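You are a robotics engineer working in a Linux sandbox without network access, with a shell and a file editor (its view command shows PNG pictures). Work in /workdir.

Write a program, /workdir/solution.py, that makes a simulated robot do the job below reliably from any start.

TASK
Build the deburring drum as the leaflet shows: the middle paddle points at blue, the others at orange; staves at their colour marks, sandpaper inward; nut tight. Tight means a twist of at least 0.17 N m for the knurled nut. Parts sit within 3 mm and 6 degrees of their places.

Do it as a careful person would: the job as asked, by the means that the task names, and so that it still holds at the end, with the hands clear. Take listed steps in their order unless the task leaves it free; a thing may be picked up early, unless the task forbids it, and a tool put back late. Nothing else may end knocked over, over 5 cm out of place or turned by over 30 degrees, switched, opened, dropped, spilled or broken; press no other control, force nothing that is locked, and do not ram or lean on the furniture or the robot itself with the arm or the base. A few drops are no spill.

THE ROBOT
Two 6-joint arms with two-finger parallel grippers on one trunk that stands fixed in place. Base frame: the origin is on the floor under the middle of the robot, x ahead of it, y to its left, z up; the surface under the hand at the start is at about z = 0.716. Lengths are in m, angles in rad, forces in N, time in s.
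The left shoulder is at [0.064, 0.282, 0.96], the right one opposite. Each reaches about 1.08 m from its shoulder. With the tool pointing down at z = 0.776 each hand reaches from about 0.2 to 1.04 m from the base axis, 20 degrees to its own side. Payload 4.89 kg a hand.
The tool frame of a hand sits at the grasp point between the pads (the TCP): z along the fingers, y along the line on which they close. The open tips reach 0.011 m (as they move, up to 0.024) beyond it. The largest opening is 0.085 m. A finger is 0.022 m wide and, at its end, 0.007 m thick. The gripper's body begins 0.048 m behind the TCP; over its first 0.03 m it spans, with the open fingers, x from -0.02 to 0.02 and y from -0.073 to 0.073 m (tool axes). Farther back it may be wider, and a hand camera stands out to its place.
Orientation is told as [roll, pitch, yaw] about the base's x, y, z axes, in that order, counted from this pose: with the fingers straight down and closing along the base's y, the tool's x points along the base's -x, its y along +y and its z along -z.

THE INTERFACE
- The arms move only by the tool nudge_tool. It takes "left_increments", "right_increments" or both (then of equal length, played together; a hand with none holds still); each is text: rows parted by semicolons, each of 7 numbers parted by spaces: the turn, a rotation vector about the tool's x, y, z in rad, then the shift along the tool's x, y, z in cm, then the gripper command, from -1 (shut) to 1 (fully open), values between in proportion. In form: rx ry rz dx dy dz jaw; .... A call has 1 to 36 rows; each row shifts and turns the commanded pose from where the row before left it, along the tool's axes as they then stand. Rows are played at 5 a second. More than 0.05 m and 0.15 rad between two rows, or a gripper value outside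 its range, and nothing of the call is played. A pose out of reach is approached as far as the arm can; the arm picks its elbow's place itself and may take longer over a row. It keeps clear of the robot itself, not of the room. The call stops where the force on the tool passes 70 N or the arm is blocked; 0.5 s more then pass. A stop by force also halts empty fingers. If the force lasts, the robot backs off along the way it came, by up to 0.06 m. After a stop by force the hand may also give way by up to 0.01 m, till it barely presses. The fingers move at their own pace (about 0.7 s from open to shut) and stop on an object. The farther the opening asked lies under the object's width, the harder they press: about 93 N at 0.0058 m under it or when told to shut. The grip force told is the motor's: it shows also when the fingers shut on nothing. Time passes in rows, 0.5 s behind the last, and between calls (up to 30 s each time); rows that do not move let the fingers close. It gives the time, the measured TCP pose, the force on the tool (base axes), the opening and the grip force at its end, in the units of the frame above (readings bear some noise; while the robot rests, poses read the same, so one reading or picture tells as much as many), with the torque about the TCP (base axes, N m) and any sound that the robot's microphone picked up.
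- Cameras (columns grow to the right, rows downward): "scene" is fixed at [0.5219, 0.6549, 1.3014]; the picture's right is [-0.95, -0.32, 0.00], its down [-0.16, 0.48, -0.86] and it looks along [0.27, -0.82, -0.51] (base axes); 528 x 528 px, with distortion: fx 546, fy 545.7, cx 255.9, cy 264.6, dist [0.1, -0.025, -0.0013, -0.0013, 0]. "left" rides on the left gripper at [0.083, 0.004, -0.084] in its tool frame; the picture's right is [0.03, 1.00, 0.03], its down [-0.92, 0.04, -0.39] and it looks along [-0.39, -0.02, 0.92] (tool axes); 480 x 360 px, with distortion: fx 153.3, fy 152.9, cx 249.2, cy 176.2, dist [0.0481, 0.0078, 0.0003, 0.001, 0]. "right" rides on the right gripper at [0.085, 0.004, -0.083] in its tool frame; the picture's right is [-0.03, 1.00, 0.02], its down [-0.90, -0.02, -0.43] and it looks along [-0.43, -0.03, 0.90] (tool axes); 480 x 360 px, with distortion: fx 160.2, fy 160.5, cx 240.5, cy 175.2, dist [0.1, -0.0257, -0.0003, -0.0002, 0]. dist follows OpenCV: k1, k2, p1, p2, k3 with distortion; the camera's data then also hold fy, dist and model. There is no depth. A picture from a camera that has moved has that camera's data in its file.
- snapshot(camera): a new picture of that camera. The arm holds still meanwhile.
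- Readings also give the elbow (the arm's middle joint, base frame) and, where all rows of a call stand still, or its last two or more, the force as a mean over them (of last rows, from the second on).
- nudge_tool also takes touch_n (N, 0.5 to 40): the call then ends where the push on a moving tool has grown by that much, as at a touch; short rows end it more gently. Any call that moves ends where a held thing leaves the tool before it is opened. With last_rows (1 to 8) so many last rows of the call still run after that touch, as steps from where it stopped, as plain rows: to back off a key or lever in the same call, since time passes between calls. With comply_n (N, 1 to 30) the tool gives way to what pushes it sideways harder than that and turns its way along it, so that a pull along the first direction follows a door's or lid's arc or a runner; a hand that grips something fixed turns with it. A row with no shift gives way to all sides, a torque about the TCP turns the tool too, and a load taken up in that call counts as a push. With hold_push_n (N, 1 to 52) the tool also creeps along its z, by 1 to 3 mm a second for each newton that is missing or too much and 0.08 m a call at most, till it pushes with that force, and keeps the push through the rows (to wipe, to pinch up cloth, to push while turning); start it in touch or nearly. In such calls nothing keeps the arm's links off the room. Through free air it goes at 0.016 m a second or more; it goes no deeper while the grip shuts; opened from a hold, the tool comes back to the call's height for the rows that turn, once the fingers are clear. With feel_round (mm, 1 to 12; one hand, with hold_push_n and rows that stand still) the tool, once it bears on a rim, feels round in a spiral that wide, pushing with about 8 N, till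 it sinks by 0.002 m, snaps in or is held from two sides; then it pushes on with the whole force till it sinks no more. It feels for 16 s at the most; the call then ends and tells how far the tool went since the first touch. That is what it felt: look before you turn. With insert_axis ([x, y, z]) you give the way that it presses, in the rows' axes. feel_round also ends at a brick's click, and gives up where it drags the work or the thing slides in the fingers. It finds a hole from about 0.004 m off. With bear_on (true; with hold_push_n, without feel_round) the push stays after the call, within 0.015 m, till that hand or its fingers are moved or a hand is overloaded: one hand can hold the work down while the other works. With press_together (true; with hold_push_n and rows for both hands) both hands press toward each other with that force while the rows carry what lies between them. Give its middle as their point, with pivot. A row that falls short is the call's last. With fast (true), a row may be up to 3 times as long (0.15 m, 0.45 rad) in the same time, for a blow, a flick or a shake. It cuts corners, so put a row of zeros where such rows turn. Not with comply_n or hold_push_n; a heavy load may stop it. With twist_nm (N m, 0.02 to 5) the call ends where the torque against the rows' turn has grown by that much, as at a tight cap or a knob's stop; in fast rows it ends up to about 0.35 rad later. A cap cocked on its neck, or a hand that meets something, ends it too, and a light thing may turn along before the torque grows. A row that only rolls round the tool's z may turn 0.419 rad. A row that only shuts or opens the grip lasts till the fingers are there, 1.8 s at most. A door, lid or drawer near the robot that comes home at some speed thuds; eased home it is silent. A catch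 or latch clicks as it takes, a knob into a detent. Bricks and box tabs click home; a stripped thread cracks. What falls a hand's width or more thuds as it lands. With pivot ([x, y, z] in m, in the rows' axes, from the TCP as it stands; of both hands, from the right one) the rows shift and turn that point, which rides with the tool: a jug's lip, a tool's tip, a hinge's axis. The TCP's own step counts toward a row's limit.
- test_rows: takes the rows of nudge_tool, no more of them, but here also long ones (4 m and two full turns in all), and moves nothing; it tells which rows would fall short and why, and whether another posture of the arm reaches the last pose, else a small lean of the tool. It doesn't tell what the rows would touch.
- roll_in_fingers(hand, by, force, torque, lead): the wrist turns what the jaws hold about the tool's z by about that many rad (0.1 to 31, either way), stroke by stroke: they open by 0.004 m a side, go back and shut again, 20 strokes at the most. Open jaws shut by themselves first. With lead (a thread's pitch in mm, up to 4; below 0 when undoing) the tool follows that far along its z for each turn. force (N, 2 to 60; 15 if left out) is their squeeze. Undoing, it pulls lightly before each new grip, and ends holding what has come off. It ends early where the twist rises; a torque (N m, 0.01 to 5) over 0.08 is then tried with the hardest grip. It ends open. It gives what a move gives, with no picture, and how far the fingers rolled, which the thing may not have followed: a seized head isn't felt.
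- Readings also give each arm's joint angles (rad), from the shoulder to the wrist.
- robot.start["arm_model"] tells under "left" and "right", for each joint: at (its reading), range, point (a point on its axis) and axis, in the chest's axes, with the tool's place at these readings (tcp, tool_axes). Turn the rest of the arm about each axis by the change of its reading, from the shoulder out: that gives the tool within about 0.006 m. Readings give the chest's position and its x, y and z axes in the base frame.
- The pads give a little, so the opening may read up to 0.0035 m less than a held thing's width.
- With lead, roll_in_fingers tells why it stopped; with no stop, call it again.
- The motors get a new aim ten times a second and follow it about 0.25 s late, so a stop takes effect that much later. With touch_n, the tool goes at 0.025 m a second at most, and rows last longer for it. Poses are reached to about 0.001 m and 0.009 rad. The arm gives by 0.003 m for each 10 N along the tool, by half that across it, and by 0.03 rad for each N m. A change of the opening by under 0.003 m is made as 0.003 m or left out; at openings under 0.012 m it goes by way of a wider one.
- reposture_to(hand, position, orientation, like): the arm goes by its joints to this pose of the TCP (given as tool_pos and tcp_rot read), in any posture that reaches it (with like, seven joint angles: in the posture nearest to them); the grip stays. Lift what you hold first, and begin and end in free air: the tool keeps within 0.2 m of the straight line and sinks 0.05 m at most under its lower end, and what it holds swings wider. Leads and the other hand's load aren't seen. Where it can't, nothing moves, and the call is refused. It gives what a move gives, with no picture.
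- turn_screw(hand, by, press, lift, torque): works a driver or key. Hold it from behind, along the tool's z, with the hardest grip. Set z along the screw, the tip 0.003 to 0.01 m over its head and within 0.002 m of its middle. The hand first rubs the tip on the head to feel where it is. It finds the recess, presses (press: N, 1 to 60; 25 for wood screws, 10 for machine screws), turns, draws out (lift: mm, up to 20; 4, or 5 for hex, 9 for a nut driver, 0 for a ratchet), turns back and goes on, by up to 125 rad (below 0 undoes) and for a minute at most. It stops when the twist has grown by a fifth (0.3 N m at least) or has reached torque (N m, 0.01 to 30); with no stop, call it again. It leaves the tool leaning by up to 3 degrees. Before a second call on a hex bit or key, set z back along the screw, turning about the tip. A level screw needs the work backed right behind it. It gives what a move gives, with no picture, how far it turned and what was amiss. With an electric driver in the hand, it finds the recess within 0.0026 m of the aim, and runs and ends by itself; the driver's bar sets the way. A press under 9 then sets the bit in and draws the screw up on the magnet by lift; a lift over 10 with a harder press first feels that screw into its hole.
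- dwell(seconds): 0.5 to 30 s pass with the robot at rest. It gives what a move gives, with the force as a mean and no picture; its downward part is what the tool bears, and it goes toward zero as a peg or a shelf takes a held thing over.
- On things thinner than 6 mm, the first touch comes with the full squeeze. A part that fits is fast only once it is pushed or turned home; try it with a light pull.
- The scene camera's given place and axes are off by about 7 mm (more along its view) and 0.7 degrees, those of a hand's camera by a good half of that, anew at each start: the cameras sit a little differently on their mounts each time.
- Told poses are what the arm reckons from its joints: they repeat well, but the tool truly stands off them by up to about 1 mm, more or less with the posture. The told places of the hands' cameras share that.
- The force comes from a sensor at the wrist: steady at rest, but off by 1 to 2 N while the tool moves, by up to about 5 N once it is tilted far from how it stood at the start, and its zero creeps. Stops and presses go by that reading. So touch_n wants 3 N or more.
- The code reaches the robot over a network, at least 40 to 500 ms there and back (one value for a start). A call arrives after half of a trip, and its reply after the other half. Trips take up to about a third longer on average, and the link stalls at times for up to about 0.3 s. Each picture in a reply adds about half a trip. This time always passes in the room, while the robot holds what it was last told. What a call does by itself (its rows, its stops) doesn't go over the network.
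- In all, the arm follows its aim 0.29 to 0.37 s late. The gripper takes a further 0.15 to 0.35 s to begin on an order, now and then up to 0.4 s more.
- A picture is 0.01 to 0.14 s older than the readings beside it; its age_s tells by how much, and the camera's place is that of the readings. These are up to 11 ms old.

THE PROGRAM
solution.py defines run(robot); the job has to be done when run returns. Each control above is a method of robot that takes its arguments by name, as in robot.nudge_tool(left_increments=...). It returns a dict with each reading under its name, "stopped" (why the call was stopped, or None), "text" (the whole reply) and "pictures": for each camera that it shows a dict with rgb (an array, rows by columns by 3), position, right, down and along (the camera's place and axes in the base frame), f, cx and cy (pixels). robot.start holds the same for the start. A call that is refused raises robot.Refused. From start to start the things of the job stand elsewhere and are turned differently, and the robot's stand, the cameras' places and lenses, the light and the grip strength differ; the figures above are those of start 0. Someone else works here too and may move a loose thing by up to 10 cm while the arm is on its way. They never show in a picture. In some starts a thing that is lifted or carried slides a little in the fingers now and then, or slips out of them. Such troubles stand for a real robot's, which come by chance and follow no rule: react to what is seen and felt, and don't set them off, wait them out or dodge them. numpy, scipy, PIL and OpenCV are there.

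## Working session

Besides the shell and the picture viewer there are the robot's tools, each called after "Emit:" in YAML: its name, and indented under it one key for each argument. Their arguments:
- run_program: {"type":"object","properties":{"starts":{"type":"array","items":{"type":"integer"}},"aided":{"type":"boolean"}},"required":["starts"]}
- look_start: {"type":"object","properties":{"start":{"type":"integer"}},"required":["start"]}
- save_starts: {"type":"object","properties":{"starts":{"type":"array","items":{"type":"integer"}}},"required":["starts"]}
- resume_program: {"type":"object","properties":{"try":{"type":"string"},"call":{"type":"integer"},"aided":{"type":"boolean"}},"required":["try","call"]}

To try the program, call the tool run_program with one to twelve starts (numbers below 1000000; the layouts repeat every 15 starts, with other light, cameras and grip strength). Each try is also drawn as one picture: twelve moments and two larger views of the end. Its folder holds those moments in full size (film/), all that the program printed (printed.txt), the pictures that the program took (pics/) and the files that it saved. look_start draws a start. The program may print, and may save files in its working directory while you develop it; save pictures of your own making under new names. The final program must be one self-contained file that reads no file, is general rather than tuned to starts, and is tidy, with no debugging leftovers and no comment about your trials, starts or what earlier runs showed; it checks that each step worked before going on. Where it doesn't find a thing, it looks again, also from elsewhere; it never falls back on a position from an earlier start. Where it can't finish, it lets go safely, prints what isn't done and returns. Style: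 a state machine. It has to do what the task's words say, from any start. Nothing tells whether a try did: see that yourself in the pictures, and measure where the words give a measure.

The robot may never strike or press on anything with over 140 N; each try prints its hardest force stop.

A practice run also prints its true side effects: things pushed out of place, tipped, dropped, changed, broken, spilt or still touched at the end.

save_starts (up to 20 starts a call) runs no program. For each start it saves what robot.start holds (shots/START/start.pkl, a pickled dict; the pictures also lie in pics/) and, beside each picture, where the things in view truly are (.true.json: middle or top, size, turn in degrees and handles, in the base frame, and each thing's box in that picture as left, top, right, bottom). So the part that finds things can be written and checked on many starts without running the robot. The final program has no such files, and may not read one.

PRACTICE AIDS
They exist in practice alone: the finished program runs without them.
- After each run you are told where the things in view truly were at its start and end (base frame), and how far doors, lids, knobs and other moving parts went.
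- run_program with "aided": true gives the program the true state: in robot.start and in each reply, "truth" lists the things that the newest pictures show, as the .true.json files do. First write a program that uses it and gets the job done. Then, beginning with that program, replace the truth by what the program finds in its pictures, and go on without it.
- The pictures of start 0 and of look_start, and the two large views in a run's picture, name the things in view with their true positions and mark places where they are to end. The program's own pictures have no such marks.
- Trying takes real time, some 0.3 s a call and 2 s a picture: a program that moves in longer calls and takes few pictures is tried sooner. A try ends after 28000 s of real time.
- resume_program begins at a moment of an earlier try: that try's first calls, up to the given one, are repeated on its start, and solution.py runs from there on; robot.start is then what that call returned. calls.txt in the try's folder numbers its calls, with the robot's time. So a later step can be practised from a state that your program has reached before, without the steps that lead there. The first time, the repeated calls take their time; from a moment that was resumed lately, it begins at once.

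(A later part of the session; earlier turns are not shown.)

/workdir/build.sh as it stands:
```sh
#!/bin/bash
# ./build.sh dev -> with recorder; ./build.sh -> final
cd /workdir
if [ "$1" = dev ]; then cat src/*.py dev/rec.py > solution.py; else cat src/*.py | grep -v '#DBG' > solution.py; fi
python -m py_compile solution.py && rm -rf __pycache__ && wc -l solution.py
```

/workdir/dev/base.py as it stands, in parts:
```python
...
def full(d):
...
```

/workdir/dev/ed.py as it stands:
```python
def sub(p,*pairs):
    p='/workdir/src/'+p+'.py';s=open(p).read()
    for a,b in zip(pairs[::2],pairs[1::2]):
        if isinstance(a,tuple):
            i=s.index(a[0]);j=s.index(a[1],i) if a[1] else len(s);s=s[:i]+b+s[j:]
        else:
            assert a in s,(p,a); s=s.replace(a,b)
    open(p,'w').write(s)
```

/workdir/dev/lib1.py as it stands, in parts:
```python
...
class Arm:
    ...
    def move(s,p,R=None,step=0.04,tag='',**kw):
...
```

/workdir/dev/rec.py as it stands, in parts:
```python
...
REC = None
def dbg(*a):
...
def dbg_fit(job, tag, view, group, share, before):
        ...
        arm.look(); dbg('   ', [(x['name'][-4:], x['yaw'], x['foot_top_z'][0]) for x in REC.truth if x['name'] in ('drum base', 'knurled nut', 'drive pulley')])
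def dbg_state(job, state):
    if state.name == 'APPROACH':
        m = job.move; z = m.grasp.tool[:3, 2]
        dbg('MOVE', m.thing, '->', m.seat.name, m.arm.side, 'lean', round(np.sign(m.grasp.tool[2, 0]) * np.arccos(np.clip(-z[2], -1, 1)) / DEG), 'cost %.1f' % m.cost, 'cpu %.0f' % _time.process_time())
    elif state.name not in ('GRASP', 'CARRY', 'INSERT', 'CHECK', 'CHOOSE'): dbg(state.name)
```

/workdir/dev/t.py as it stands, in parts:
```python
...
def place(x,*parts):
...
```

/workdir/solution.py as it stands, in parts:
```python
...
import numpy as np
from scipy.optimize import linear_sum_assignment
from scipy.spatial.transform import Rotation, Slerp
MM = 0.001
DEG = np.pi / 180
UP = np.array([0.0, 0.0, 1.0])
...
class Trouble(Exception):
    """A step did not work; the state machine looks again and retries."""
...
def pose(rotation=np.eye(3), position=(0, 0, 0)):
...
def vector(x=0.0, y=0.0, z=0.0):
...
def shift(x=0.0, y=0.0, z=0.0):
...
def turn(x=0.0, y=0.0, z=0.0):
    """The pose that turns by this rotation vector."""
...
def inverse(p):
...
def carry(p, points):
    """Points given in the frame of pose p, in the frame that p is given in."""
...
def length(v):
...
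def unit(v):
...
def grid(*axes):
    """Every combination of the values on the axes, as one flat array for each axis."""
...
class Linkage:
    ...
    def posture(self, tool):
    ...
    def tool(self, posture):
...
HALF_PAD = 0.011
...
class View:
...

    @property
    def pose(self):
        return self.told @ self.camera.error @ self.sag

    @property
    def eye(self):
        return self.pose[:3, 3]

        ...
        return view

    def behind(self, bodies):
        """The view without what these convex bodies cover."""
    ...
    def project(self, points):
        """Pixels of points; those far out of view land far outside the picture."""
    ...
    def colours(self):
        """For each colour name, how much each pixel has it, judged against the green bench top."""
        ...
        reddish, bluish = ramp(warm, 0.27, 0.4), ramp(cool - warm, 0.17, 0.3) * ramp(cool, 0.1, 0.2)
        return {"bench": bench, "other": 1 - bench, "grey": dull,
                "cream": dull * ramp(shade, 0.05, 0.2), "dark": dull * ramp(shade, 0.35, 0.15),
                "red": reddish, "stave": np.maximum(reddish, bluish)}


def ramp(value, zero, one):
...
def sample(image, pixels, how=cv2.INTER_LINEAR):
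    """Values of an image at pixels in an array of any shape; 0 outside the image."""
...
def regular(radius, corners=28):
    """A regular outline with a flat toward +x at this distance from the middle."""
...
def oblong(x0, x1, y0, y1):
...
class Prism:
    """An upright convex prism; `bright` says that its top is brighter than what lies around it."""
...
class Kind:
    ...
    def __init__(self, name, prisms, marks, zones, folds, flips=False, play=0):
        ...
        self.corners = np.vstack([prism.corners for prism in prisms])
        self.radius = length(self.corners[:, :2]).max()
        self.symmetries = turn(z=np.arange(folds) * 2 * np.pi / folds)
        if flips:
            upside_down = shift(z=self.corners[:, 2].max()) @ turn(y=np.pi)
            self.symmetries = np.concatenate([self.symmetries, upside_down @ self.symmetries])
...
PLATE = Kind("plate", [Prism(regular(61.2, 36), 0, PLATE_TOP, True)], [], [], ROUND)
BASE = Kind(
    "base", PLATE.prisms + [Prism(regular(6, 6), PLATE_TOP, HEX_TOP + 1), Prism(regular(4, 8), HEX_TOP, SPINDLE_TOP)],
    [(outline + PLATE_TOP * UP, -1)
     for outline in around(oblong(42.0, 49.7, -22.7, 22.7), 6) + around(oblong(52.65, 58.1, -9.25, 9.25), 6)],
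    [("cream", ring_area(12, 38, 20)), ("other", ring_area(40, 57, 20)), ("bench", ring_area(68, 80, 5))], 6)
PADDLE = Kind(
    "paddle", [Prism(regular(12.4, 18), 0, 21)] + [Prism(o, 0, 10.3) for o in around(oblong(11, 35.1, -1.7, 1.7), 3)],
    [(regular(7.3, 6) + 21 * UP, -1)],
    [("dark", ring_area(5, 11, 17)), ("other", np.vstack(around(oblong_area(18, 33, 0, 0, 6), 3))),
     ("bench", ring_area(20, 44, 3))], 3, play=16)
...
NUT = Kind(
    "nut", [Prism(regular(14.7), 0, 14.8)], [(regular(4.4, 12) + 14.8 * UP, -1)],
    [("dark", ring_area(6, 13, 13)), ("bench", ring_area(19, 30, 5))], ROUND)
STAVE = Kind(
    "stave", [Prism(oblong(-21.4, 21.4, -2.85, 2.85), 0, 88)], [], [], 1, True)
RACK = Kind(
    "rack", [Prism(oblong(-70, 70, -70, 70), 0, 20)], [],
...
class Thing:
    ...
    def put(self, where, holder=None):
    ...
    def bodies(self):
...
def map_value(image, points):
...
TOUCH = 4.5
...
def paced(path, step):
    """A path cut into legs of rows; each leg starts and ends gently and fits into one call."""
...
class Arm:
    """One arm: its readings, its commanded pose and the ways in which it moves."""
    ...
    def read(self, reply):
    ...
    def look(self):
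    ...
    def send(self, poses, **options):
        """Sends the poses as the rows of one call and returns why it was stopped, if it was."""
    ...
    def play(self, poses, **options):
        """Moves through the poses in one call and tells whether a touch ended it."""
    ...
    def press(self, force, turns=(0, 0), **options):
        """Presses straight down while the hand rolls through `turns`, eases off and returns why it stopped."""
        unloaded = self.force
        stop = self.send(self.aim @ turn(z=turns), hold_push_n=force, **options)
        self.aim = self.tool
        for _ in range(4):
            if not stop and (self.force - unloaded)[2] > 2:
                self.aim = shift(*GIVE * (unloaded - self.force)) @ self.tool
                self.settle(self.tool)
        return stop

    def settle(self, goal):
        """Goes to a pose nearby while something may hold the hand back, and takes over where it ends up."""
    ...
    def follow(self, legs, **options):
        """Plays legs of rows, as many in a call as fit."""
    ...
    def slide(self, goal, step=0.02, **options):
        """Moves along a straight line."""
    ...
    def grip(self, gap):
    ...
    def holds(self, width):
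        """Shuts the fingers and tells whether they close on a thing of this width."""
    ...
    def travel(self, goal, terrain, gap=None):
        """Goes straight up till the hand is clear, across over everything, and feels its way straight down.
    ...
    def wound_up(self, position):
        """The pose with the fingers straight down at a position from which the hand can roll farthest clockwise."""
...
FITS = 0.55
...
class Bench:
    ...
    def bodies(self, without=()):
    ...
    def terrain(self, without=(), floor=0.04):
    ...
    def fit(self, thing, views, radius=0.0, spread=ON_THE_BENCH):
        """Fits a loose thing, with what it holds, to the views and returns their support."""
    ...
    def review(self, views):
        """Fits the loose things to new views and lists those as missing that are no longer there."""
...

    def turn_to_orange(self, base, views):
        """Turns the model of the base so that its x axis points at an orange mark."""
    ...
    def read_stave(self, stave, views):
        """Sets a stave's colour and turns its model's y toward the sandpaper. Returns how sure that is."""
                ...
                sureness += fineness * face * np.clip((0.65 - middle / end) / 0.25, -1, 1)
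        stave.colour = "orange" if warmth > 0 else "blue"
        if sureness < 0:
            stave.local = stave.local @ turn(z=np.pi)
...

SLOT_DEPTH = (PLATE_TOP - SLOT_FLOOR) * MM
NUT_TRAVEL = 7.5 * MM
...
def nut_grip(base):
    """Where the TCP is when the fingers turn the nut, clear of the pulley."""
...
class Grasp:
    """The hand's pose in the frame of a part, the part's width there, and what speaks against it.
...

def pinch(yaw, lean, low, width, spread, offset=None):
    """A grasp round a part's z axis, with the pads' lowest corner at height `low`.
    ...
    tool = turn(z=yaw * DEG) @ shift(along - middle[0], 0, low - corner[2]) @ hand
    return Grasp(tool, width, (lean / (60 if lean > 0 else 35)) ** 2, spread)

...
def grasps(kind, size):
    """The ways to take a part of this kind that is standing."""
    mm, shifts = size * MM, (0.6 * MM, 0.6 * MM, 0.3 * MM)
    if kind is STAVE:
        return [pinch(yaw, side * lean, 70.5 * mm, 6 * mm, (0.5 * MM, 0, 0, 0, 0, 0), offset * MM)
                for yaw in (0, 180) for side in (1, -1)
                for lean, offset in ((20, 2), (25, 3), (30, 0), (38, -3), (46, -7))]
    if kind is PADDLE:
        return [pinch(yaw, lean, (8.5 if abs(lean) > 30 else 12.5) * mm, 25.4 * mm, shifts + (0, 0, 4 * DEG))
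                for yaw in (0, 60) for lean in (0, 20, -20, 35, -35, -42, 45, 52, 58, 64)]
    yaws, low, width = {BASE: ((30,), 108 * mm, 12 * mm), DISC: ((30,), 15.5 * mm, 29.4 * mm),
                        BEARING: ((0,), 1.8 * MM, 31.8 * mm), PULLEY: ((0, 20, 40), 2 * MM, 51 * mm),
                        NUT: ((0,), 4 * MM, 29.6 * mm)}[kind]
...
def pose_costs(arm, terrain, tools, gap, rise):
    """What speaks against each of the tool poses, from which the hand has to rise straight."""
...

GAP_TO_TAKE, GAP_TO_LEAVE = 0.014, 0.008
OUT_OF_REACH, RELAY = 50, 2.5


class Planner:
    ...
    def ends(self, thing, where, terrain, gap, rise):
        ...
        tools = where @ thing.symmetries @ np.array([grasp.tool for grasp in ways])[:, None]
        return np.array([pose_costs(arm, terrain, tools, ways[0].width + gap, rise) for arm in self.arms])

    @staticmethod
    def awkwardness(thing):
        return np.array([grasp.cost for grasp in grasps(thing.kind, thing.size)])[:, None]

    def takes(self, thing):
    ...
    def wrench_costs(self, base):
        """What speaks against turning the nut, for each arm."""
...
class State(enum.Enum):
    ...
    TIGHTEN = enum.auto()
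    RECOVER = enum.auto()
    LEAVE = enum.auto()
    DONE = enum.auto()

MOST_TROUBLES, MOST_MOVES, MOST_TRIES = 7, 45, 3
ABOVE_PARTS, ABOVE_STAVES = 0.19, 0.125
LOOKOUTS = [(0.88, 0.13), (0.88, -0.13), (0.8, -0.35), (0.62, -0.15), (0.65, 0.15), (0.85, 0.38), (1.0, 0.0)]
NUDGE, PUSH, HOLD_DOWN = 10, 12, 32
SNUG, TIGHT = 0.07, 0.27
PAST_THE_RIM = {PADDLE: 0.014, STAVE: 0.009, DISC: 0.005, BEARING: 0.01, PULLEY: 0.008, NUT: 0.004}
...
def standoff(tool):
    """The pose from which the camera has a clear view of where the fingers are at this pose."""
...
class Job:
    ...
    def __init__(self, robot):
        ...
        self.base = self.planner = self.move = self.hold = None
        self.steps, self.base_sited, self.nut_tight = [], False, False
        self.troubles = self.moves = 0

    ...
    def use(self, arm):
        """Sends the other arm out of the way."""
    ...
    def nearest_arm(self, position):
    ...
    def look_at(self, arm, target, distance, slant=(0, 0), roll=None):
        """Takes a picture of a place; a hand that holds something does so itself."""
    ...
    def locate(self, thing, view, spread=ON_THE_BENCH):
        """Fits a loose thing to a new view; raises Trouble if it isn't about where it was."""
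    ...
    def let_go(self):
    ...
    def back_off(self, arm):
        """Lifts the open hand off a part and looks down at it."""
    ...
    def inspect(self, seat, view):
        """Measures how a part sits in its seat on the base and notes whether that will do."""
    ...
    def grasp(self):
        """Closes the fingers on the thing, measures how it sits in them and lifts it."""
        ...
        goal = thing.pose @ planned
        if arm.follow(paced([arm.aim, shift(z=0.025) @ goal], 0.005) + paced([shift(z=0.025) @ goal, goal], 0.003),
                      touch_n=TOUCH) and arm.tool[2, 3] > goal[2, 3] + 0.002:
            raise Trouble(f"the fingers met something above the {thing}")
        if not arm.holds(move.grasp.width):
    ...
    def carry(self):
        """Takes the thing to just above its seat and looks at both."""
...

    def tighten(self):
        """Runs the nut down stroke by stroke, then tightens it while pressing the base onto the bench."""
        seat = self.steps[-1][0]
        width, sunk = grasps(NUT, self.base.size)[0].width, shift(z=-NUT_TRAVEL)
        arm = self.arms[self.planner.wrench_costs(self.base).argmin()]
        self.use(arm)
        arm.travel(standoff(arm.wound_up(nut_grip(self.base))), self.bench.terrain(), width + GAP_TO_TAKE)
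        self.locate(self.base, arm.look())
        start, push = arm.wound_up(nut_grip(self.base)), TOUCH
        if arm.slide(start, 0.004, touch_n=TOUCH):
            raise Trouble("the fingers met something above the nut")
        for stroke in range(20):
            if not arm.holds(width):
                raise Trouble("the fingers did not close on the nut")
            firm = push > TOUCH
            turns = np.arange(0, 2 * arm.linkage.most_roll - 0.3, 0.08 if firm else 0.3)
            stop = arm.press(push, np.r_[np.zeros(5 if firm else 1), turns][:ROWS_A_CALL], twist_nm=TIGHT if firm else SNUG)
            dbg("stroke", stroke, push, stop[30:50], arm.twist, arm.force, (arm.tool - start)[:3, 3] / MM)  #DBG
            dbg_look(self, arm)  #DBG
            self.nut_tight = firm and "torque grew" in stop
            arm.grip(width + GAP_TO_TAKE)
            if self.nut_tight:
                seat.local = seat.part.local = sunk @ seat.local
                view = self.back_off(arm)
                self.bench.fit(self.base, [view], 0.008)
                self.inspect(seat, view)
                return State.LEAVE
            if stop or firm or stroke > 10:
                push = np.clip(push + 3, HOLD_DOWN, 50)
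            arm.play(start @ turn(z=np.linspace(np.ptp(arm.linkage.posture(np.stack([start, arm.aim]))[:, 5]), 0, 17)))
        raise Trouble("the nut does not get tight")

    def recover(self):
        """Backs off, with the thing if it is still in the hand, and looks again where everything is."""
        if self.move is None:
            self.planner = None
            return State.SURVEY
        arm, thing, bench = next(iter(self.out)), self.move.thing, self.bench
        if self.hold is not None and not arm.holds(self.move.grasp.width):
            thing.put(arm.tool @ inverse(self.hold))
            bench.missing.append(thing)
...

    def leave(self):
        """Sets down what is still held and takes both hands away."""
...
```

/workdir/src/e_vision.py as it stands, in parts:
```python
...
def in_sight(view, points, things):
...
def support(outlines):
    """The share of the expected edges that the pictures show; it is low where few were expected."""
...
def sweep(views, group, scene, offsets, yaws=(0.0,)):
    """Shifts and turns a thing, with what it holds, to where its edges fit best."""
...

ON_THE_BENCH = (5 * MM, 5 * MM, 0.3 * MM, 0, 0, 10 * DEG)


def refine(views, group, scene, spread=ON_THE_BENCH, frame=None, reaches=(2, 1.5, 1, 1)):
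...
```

```bash
cd /workdir && export OMP_NUM_THREADS=1 OPENBLAS_NUM_THREADS=1 && git init -q 2>/dev/null; printf 'runs\nshots\npics\nv\nstart0\n' > .gitignore; git add -A >/dev/null 2>&1; git -c user.name=x -c user.email=x@x commit -qm "before fallen search" 2>&1 | tail -1; cp -r src /tmp/src_023; cat > /tmp/e.py <<'E'
exec(open('/workdir/dev/ed.py').read())
sub('c_view','''        return {"bench": bench, "other": 1 - bench, "grey": dull,
                "cream": dull * ramp(shade, 0.05, 0.2), "dark": dull * ramp(shade, 0.35, 0.15),
                "red": reddish, "stave": np.maximum(reddish, bluish)}''',
'''        return {"bench": bench, "other": 1 - bench, "grey": dull,
                "cream": dull * ramp(shade, 0.05, 0.2), "dark": dull * ramp(shade, 0.35, 0.15),
                "red": ramp(warm, 0.42, 0.58), "orange": ramp(warm, 0.15, 0.3) * ramp(cool, -0.1, -0.2),
                "blue": bluish, "stave": np.maximum(reddish, bluish)}''')
sub('d_shapes','''    "nut", [Prism(regular(14.7), 0, 14.8)], [(regular(4.4, 12) + 14.8 * UP, -1)],''',
'''    "nut", [Prism(regular(14.6), 5, 14.8), Prism(regular(8, 12), 0, 5)], [(regular(4.4, 12) + 14.8 * UP, -1)],''',
'''    "stave", [Prism(oblong(-21.4, 21.4, -2.85, 2.85), 0, 88)], [], [], 1, True)''',
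'''    "stave", [Prism(oblong(-21.4, 21.4, -2.85, 2.85), 0, 88)], [],
    [("stave", vector(*grid(np.linspace(-20, 20, 6), 0, [1.5, 8, 15, 73, 80, 86.5])))], 1, flips=True)''',
'''        self.radius = length(self.corners[:, :2]).max()
''','''        self.radius, self.height = length(self.corners[:, :2]).max(), self.corners[:, 2].max()
''','shift(z=self.corners[:, 2].max()) @ turn(y=np.pi)','shift(z=self.height) @ turn(y=np.pi)',
'''    @property
    def symmetries(self):
''','''    @property
    def middle(self):
        return self.seat(shift(z=self.kind.height / 2))[:3, 3]

    @property
    def symmetries(self):
''')
sub('e_vision','''ON_THE_BENCH = (5 * MM, 5 * MM, 0.3 * MM, 0, 0, 10 * DEG)
''','''ON_THE_BENCH = (5 * MM, 5 * MM, 0.3 * MM, 0, 0, 10 * DEG)
ANY_WAY = (5 * MM,) * 3 + (10 * DEG,) * 3
''')
open('/workdir/src/e_vision.py','a').write('''

class Cloud:
    """How well the views agree that the space round a spot has a colour, from -1 to 1.

    What the things in `scene` hide counts neither way, and neither does the colour of those in `alike`.
    """

    CELL, CELLS = 0.003, np.array([140, 140, 62])

    def __init__(self, views, colour, spot, scene, alike, terrain):
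        self.corner = spot - self.CELL * vector(*self.CELLS[:2] / 2, 1)
        points = self.corner + self.CELL * (vector(*grid(*map(np.arange, self.CELLS))) + 0.5)
        shown = [view.colours[colour] * view.behind([b for thing in alike for b in thing.bodies()]).free
                 for view in views]
        likely = sum(sample(image, view.project(points)) for image, view in zip(shown, views)) > 0.7
        likely &= points[:, 2] > terrain.height + np.maximum(map_value(terrain.relief, points) - self.CELL, 0)
        points, votes = points[likely], np.full(len(points), -1.0)
        votes[likely] = np.mean([in_sight(view, points, scene)
                                 * sample(image + view.colours[colour] - 1, view.project(points))
                                 for image, view in zip(shown, views)], 0)
        self.votes = gaussian_filter(votes.reshape(self.CELLS), 0.5)
        self.seeds = np.vstack([points[votes[likely] > 0.6 * votes.max()], spot])

    def score(self, poses, filling):
        cells = np.clip(((carry(poses, filling) - self.corner) / self.CELL).astype(int), 0, self.CELLS - 1)
        return self.votes[tuple(np.moveaxis(cells, -1, 0))].mean(-1)

    def sightings(self, filling, upright, most):
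        """The poses that best lay the points of `filling` into the colour, bred from random ones."""
        random, found, seeds, middle = np.random.default_rng(0), [], self.seeds, filling.mean(0)
        filling = random.choice(filling, 72) - middle
        while len(seeds) and len(found) < most:
            poses = pose(Rotation.random(8000, random).as_matrix(), random.choice(seeds, 8000))
            poses = poses @ shift(*-random.choice(filling, 8000).T)
            for scale in np.geomspace(1, 0.1, 16):
                best = poses[np.argsort(-self.score(poses, filling) - 0.3 * upright * poses[:, 2, 2])[:100]]
                steps = scale * np.array(ANY_WAY)[:, None] * random.normal(size=(6, 1500))
                poses = np.concatenate([best, random.choice(best, 1500) @ shift(*steps[:3]) @ turn(*steps[3:])])
            found.append((self.score(best[0], filling), best[0] @ shift(*-middle)))
            seeds = seeds[length(seeds[:, None] - carry(best[0], filling)).min(1) > 0.015]
        return found
''')
sub('a_geom','from scipy.optimize','from scipy.ndimage import gaussian_filter\nfrom scipy.optimize')
sub('h_bench','''    def turn_to_orange(''','''    def search_fallen(self, thing, views):
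        """Puts a dropped thing where the views show it, however it lies, and returns their support."""
        kind, scene, fits = thing.kind, self.things, []
        colour = thing.colour or kind.zones[0][0]
        alike = [other for other in scene if (other.colour or other.kind.zones[0][0]) == colour]
        cloud = Cloud(views, colour, vector(*thing.middle[:2], self.height), scene, alike, self.terrain(scene))
        filling = thing.size * np.vstack([points for name, points in kind.zones if name != "bench"])
        for score, where in cloud.sightings(filling, not kind.flips, 5):
            thing.put(where)
            sweep(views, [thing], scene, vector(*grid(*[MM * np.arange(-4.5, 5, 1.5)] * 3)))
            share = refine(views, [thing], scene, ANY_WAY, shift(*thing.middle), (3, 2, 2, 1.5, 1, 1))
            dbg("   cand %.2f %.2f" % (score, share), thing.middle, thing.pose[2, :3])  #DBG
            fits.append((score + 2 * share, share * (score > 0), thing.pose))
        _, share, thing.local = max(fits, key=lambda fit: fit[0])
        self.level(thing)
        return share

    def level(self, thing):
        """Lays a thing exactly level, and onto the bench top, if it nearly is."""
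        axes = np.vstack([thing.pose[:3, :3].T, -thing.pose[:3, :3].T])
        tilt = np.cross(axes[axes[:, 2].argmax()], UP)
        if length(tilt) < 4 * DEG:
            thing.put(shift(*thing.middle) @ turn(*tilt) @ shift(*-thing.middle) @ thing.pose)
        gap = np.vstack(thing.bodies())[:, 2].min() - self.height
        if gap < 0.0025:
            thing.put(shift(z=-gap) @ thing.pose)

    def turn_to_orange(''',
'''        stave.colour = "orange" if warmth > 0 else "blue"
''','''        if warmth:
            stave.colour = "orange" if warmth > 0 else "blue"
''')
sub('i_plan',('    if kind is STAVE:\n        return [pinch','    if kind is PADDLE:'),'''    if kind is STAVE:
        by_faces = [pinch(yaw, side * lean, 70.5 * mm, 6 * mm, (0.5 * MM, 0, 0, 0, 0, 0), offset * MM)
                    for yaw in (0, 180) for side in (1, -1)
                    for lean, offset in ((20, 2), (25, 3), (30, 0), (38, -3), (46, -7))]
        by_edges = [pinch(yaw, side * lean, 62 * mm, 43 * mm, (0, 0.3 * MM, 0.5 * MM, 0.3 * DEG, 0, 0),
                          side * (HALF_PAD * np.cos(lean * DEG) - 2 * mm), BY_EDGES)
                    for yaw in (90, 270) for side in (1, -1) for lean in (30, 45, 60)]
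        return by_faces + by_edges
''',
'def pinch(yaw, lean, low, width, spread, offset=None):','def pinch(yaw, lean, low, width, spread, offset=None, cost=0):',
'return Grasp(tool, width, (lean','return Grasp(tool, width, cost + (lean',
'''"""The ways to take a part of this kind that is standing."""''','''"""The ways to take a part of this kind; a stave that lies flat is taken by its long edges."""''',
'''OUT_OF_REACH, RELAY = 50, 2.5
''','',
'''GAP_TO_TAKE, GAP_TO_LEAVE = 0.014, 0.008


''','',
'''SLOT_DEPTH = (PLATE''','''GAP_TO_TAKE, GAP_TO_LEAVE = 0.014, 0.008
OUT_OF_REACH, RELAY, BY_EDGES = 50, 2.5, 4
SLOT_DEPTH = (PLATE''',
'''        return np.array([pose_costs(arm, terrain, tools, ways[0].width + gap, rise) for arm in self.arms])
''','''        widths, costs = np.array([grasp.width for grasp in ways]), np.zeros((len(self.arms),) + tools.shape[:2])
        for (index, arm), width in itertools.product(enumerate(self.arms), set(widths)):
            costs[index, widths == width] = pose_costs(arm, terrain, tools[widths == width], width + gap, rise)
        return costs
''',
'''        return np.array([grasp.cost for grasp in grasps(thing.kind, thing.size)])[:, None]
''','''        costs = np.array([grasp.cost for grasp in grasps(thing.kind, thing.size)])[:, None]
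        return np.where(costs < BY_EDGES, costs, np.inf) if thing.holder else costs
''')
sub('g_arm','''        unloaded = self.force
        stop = self.send(self.aim @ turn(z=turns), hold_push_n=force, **options)
        self.aim = self.tool
''','''        unloaded, untwisted = self.force, self.twist
        stop = self.send(self.aim @ turn(z=turns), hold_push_n=force, **options)
        self.aim, twist = self.tool, untwisted - self.twist
''','''        """Presses straight down while the hand rolls through `turns`, eases off and returns why it stopped."""''',
'''        """Presses straight down while the hand rolls through `turns`, and eases off.

        Returns why it stopped, if it did, and the twist that the hand bore at the end.
        """''','''                self.settle(self.tool)
        return stop
''','''                self.settle(self.tool)
        return stop, twist
''')
sub('j_job',('    def tighten(self):','    def leave(self):'),'''    def tighten(self):
        """Runs the nut down stroke by stroke, then tightens it while pressing the base onto the bench.

        That push has to keep the base from turning along, but must not slide the fingers down onto the pulley.
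        """
        width = grasps(NUT, self.base.size)[0].width
        arm = self.arms[self.planner.wrench_costs(self.base).argmin()]
        self.use(arm)
        arm.travel(standoff(arm.wound_up(nut_grip(self.base))), self.bench.terrain(), width + GAP_TO_TAKE)
        self.locate(self.base, arm.look())
        start, snug, push = arm.wound_up(nut_grip(self.base)), False, HOLD_DOWN
        if arm.slide(start, 0.004, touch_n=TOUCH):
            raise Trouble("the fingers met something above the nut")
        for stroke in range(MOST_STROKES):
            if not arm.holds(width):
                raise Trouble("the fingers did not close on the nut")
            if snug:
                stop, twist = arm.press(push, np.maximum(np.arange(-0.4, 1.2, 0.08), 0), twist_nm=TIGHT)
                slid = start[2, 3] - arm.tool[2, 3] > 0.004
                self.nut_tight = "torque grew" in stop and not slid
                snug = slid or twist > 1.5 * SNUG
                dbg("stroke", stroke, push, stop[30:50], twist, arm.force, (arm.tool - start)[:3, 3] / MM)  #DBG
                push = np.clip(push - 4 if slid else push + 5 * snug, 14, 45)
            else:
                stop, _ = arm.press(TOUCH, np.arange(0, 2 * arm.linkage.most_roll - 0.3, 0.3), twist_nm=SNUG)
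                snug = bool(stop) or stroke > MOST_STROKES / 2
            arm.grip(width + GAP_TO_TAKE)
            if self.nut_tight:
                return State.CHECK_NUT
            rolled = np.ptp(arm.linkage.posture(np.stack([start, arm.aim]))[:, 5])
            arm.play(start @ turn(z=np.linspace(rolled, 0, 17)))
        raise Trouble("the nut does not get tight")

    def check_nut(self):
        """Looks whether the nut has gone all the way down."""
        seat, view = self.steps[-1][0], self.back_off(next(iter(self.out)))
        seat.local = seat.part.local = shift(z=-NUT_TRAVEL) @ seat.local
        self.bench.fit(self.base, [view], 0.008)
        self.inspect(seat, view)
        return State.LEAVE

    def recover(self):
        """Backs off, with the thing if it is still in the hand, and looks again where everything is."""
        if self.move is None:
            self.planner = None
            return State.SURVEY
        arm, thing, bench = next(iter(self.out)), self.move.thing, self.bench
        if self.hold is not None and not arm.holds(self.move.grasp.width):
            thing.put(arm.tool @ inverse(self.hold))
            bench.missing.append(thing)
            self.dropped.add(thing)
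            self.let_go()
        elif self.hold is None and arm.jaws == 0:
            arm.grip(arm.gap + GAP_TO_LEAVE)
        self.views, spot = [], vector(*arm.tool[:2, 3], bench.height)
        self.look_at(arm, spot, 0.3)
        self.look_at(arm, spot, 0.25, (-0.5, 0))
        bench.review(self.views)
        dbg("missing", [str(thing) for thing in bench.missing])  #DBG
        return State.SEEK

    def seek(self):
        """Looks from all round for what was dropped, closing in on the likeliest place."""
        bench = self.bench
        for thing in self.dropped.intersection(bench.missing):
            for attempt, distance in enumerate((0.26, 0.2, 0.2)):
                spot = thing.middle if attempt else vector(*thing.middle[:2], bench.height + 0.03)
                slants = carry(turn(z=attempt), regular(0.27, 3))[:, :2]
                views = [self.look_at(self.nearest_arm(spot), spot, distance, slant) for slant in (*slants, (0, 0))]
                dbg_seek(self, thing, views)  #DBG
                share = bench.search_fallen(thing, views)
                dbg_fit(self, "NOTE fallen", views[-1], [thing], share, thing.pose)  #DBG
                if attempt and share > FITS and (thing.kind is not STAVE or bench.read_stave(thing, views) > 2):
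                    bench.missing.remove(thing)
                    break
            else:
                if thing.kind is STAVE:
                    raise Trouble(f"the dropped {thing} is nowhere to be seen")
        return State.FIND

''',
'''    RECOVER = enum.auto()
''','''    CHECK_NUT = enum.auto()
    RECOVER = enum.auto()
    SEEK = enum.auto()
''',
'MOST_TROUBLES, MOST_MOVES, MOST_TRIES = 7, 45, 3','MOST_TROUBLES, MOST_MOVES, MOST_TRIES, MOST_STROKES = 7, 45, 3, 24',
'NUDGE, PUSH, HOLD_DOWN = 10, 12, 32','NUDGE, PUSH, HOLD_DOWN = 10, 12, 24',
'SNUG, TIGHT = 0.07, 0.27','SNUG, TIGHT = 0.07, 0.25',
'''        self.steps, self.base_sited, self.nut_tight = [], False, False
''','''        self.steps, self.dropped, self.base_sited, self.nut_tight = [], set(), False, False
''',
'''        if arm.follow(paced([arm.aim, shift(z=0.025) @ goal], 0.005) + paced([shift(z=0.025) @ goal, goal], 0.003),
                      touch_n=TOUCH) and arm.tool[2, 3] > goal[2, 3] + 0.002:
''','''        above = goal @ shift(*0.025 * unit(goal[2, :3] * (1, 0, 1)))
        touched = arm.follow(paced([arm.aim, above], 0.005) + paced([above, goal], 0.003), touch_n=TOUCH)
        if touched and arm.tool[2, 3] > goal[2, 3] + 0.002:
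''')
s=open('/workdir/dev/rec.py').read()
s=s.replace("def dbg_state(job, state):\n","def dbg_state(job, state):\n    global JOB, STATE\n    JOB, STATE = job, state\n")
s+='''_seeks = None
def dbg_seek(job, thing, views):
    global _seeks
    _seeks = _seeks or open('seeks.pkl', 'wb'); b = job.bench
    pack = lambda x: (x.kind.name, x.pose, x.size, x.colour)
    _pickle.dump(dict(n=REC.n, views=[v.told for v in views], thing=pack(thing), scene=[pack(x) for x in b.things], height=b.height, size=b.size, clutter=(b.clutter.heights, b.clutter.bench), cams={a.side: (a.camera.error, a.camera.bloom) for a in job.arms}), _seeks); _seeks.flush()
'''
open('/workdir/dev/rec.py','w').write(s)
open('/workdir/dev/inject.py','w').write('''
# ---- dev-only: lets parts fall on purpose to exercise the recovery
_follow, _rng, _done = Arm.follow, None, set()
MOST_TROUBLES = 4
def _inject(self, legs, **o):
    global _rng, _mode
    if _rng is None:
        _rng = np.random.default_rng(_zlib.crc32(REC.start['pictures']['left']['rgb'].tobytes())); _mode = _rng.random() < 0.55
    t = JOB.move and JOB.move.thing
    if STATE is State.CARRY and t not in _done:
        _done.add(t)
        if (t.kind is STAVE) == _mode and t.kind is not BASE and _rng.random() < (0.5 if t.kind is PADDLE else 0.85):
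            rows = np.concatenate(legs); n = len(rows); k = _rng.integers(5, n + 4); rows = rows[np.minimum(np.arange(k), n - 1)]
            while len(rows) > 36: self.play(rows[:30]); rows = rows[30:]
            self.jaws = np.r_[np.zeros(len(rows) - 4), np.full(4, max(self.gap + 0.006, 0.013))]; self.send(rows); self.jaws = 0; self.aim = self.tool
            raise Trouble('injected %s %d/%d' % (t, k, n))
    return _follow(self, legs, **o)
Arm.follow = _inject
''')
s=open('/workdir/build.sh').read().replace('if [ "$1" = dev ]; then','if [ "$1" = inject ]; then cat src/*.py dev/rec.py dev/inject.py > solution.py; elif [ "$1" = dev ]; then')
open('/workdir/build.sh','w').write(s)
E
python /tmp/e.py && ./build.sh inject && cat dev/t_plan.py && time python dev/t_plan.py 2>&1 | tail -30 | cut -c1-220
```

```text
bash: line 239: git: command not found
2085 solution.py
exec(open('/workdir/dev/base.py').read())
import types
def lean(g): 
    z=g.tool[:3,2];return round(np.sign(g.tool[2,0])*np.arccos(min(1,-z[2]))/DEG)
for d in [SURVEYS[int(k)] for k in sys.argv[1:]] or SURVEYS:
    V,B=full(d);t0=time.time();rob=types.SimpleNamespace(start=readlog(d)[0][2]);arms=[Arm(rob,s) for s in SIDES]
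    B.clutter=Clutter(B.height)
    for v in V:B.clutter.carve(v,B.bodies())
    for s in B.all(STAVE):B.read_stave(s,V)
    P=Planner(B,arms);base=B.things[0];steps=leaflet(base);line=d[-2:];moved=0
    for n in range(25):
        todo=[[s for s in st if not s.part] for st in steps];todo=[t for t in todo if t]
        if not todo:break
        m=P.next_move(todo[0],[s.part for st in steps for s in st])
        if (m.cost>=OUT_OF_REACH or todo[0][0].kind is STAVE) and not moved:
            moved=1;b=P.base_move(base,sum(todo,[]))
            m=b or m
        if m.cost>=OUT_OF_REACH:line+=' FAIL '+todo[0][0].name;break
        line+=' %s%s%+d:%.1f'%(m.thing.kind.name[-4:-2] if m.seat.holder else m.thing.kind.name.upper()+'(%.0f)'%(100*length(m.seat.pose[:3,3]-m.thing.position)),m.arm.side[0].upper(),lean(m.grasp),m.cost)
        m.thing.put(m.seat.local,m.seat.holder);m.seat.part=m.thing
    print(line,'%.0fs'%(time.time()-t0))
20 ddR+45:0.8 ddL+35:0.4 ddL+35:0.4 BASE(7)L+15:8.4 taL+38:0.5 taL+38:0.6 taL+46:0.8 taL+38:0.5 taL+38:0.5 taL+38:1.0 diR-30:0.8 riR+30:0.3 llL+15:0.1 nR+30:0.3 7s
21 ddR+52:0.8 ddR+35:0.4 ddR+35:0.4 taL+30:0.3 taL+30:0.4 taR+38:0.6 taL+30:0.3 taL+38:0.5 taR+38:0.6 diR+0:0.0 riR+0:0.0 llR+0:0.0 nR+0:0.0 3s
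22 ddR+52:0.9 ddR+35:0.4 ddR+35:0.4 taL+25:0.2 taR+30:0.3 taR+30:0.4 taR+25:0.2 taL+25:0.2 taR+30:0.4 diR+0:0.0 riR+0:0.0 llR+0:0.0 nR+0:0.0 3s
23 ddL+45:0.7 ddL+35:0.4 ddL+35:0.4 BASE(4)L+15:8.3 taL+38:0.5 taL+38:0.6 taL+38:0.8 taL+38:0.5 taL+38:0.5 taL+38:1.7 diR+30:0.4 riR+45:1.5 llL+15:0.1 nR+15:0.1 7s
24 ddR+35:0.4 ddR+35:0.4 ddL+45:0.7 BASE(3)R+0:9.4 taR+46:0.8 taR-38:1.3 taR+25:1.5 taR+38:0.5 taR+46:0.7 taR+25:1.2 diR+0:0.0 riR+0:0.0 llR+0:0.0 nR+0:0.0 7s
25 ddL+35:0.4 ddL+35:0.4 ddR+35:0.4 BASE(6)L-15:10.4 taL+46:0.8 taL+46:0.8 taL-38:1.3 taL+46:0.8 taR+46:0.8 taL+25:1.6 diR-15:0.4 riL+15:0.1 llL+15:0.1 nL+15:0.1 8s
26 ddL+45:0.7 ddL+35:0.4 ddL+35:0.4 taL-38:1.3 taL+25:1.4 taR+46:1.9 taL+46:0.8 taL+38:0.9 taL-30:1.8 diR+15:0.1 riR+15:0.1 llR+15:0.1 nR+15:0.1 3s
27 ddL+45:0.6 ddL+35:0.4 ddL+35:0.4 taL+38:0.6 taL+46:0.8 taL-38:1.3 taL+46:0.8 taL+25:1.2 taL-30:1.8 diL+15:0.1 riL+0:0.0 llL+0:0.0 nL+30:0.3 3s
28 ddR+35:0.4 ddR+35:0.4 ddR+35:0.4 taR+38:0.7 taL+38:0.7 taL+38:0.8 taL+38:0.5 taL+38:0.5 taR+25:1.8 diR+0:0.0 riR+0:0.0 llR+0:0.0 nR+0:0.0 3s
29 ddR+52:0.9 ddR+35:0.4 ddR+35:0.4 BASE(4)R+15:10.3 taR+38:0.6 taL+38:0.6 taL+25:1.2 taL+38:0.6 taL-30:1.8 taL+20:3.3 taR+38:0.6 diR+15:0.1 riR+15:0.1 llR+15:0.1 nR+15:0.1 7s
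30 ddL+35:0.5 ddR+35:0.4 ddR+35:0.4 taL+46:1.0 taL-38:1.3 taL+46:1.5 taL+46:0.8 taL+46:1.3 taR+30:1.5 diR+15:0.1 riL+30:0.3 llR+45:1.7 nR+15:0.1 3s
31 ddR+52:1.0 ddR+35:0.5 ddL+35:0.7 BASE(9)R+15:11.2 taL+38:0.5 taL+38:1.1 taL+25:1.7 taL+38:0.5 taL+25:1.3 taL+25:1.3 diR+0:0.0 riL+0:0.0 llR+0:0.0 nR+0:0.0 7s
34 ddL+52:0.9 ddL+35:0.4 ddL+35:0.4 taL+38:0.6 taL+38:0.6 taL-38:1.2 taL+38:0.6 taL+38:0.6 taL-30:1.8 diL+15:0.1 riL+0:0.1 llL+30:0.3 nL+15:0.1 3s
real	1m5.059s
user	1m2.450s
sys	0m1.200s
```

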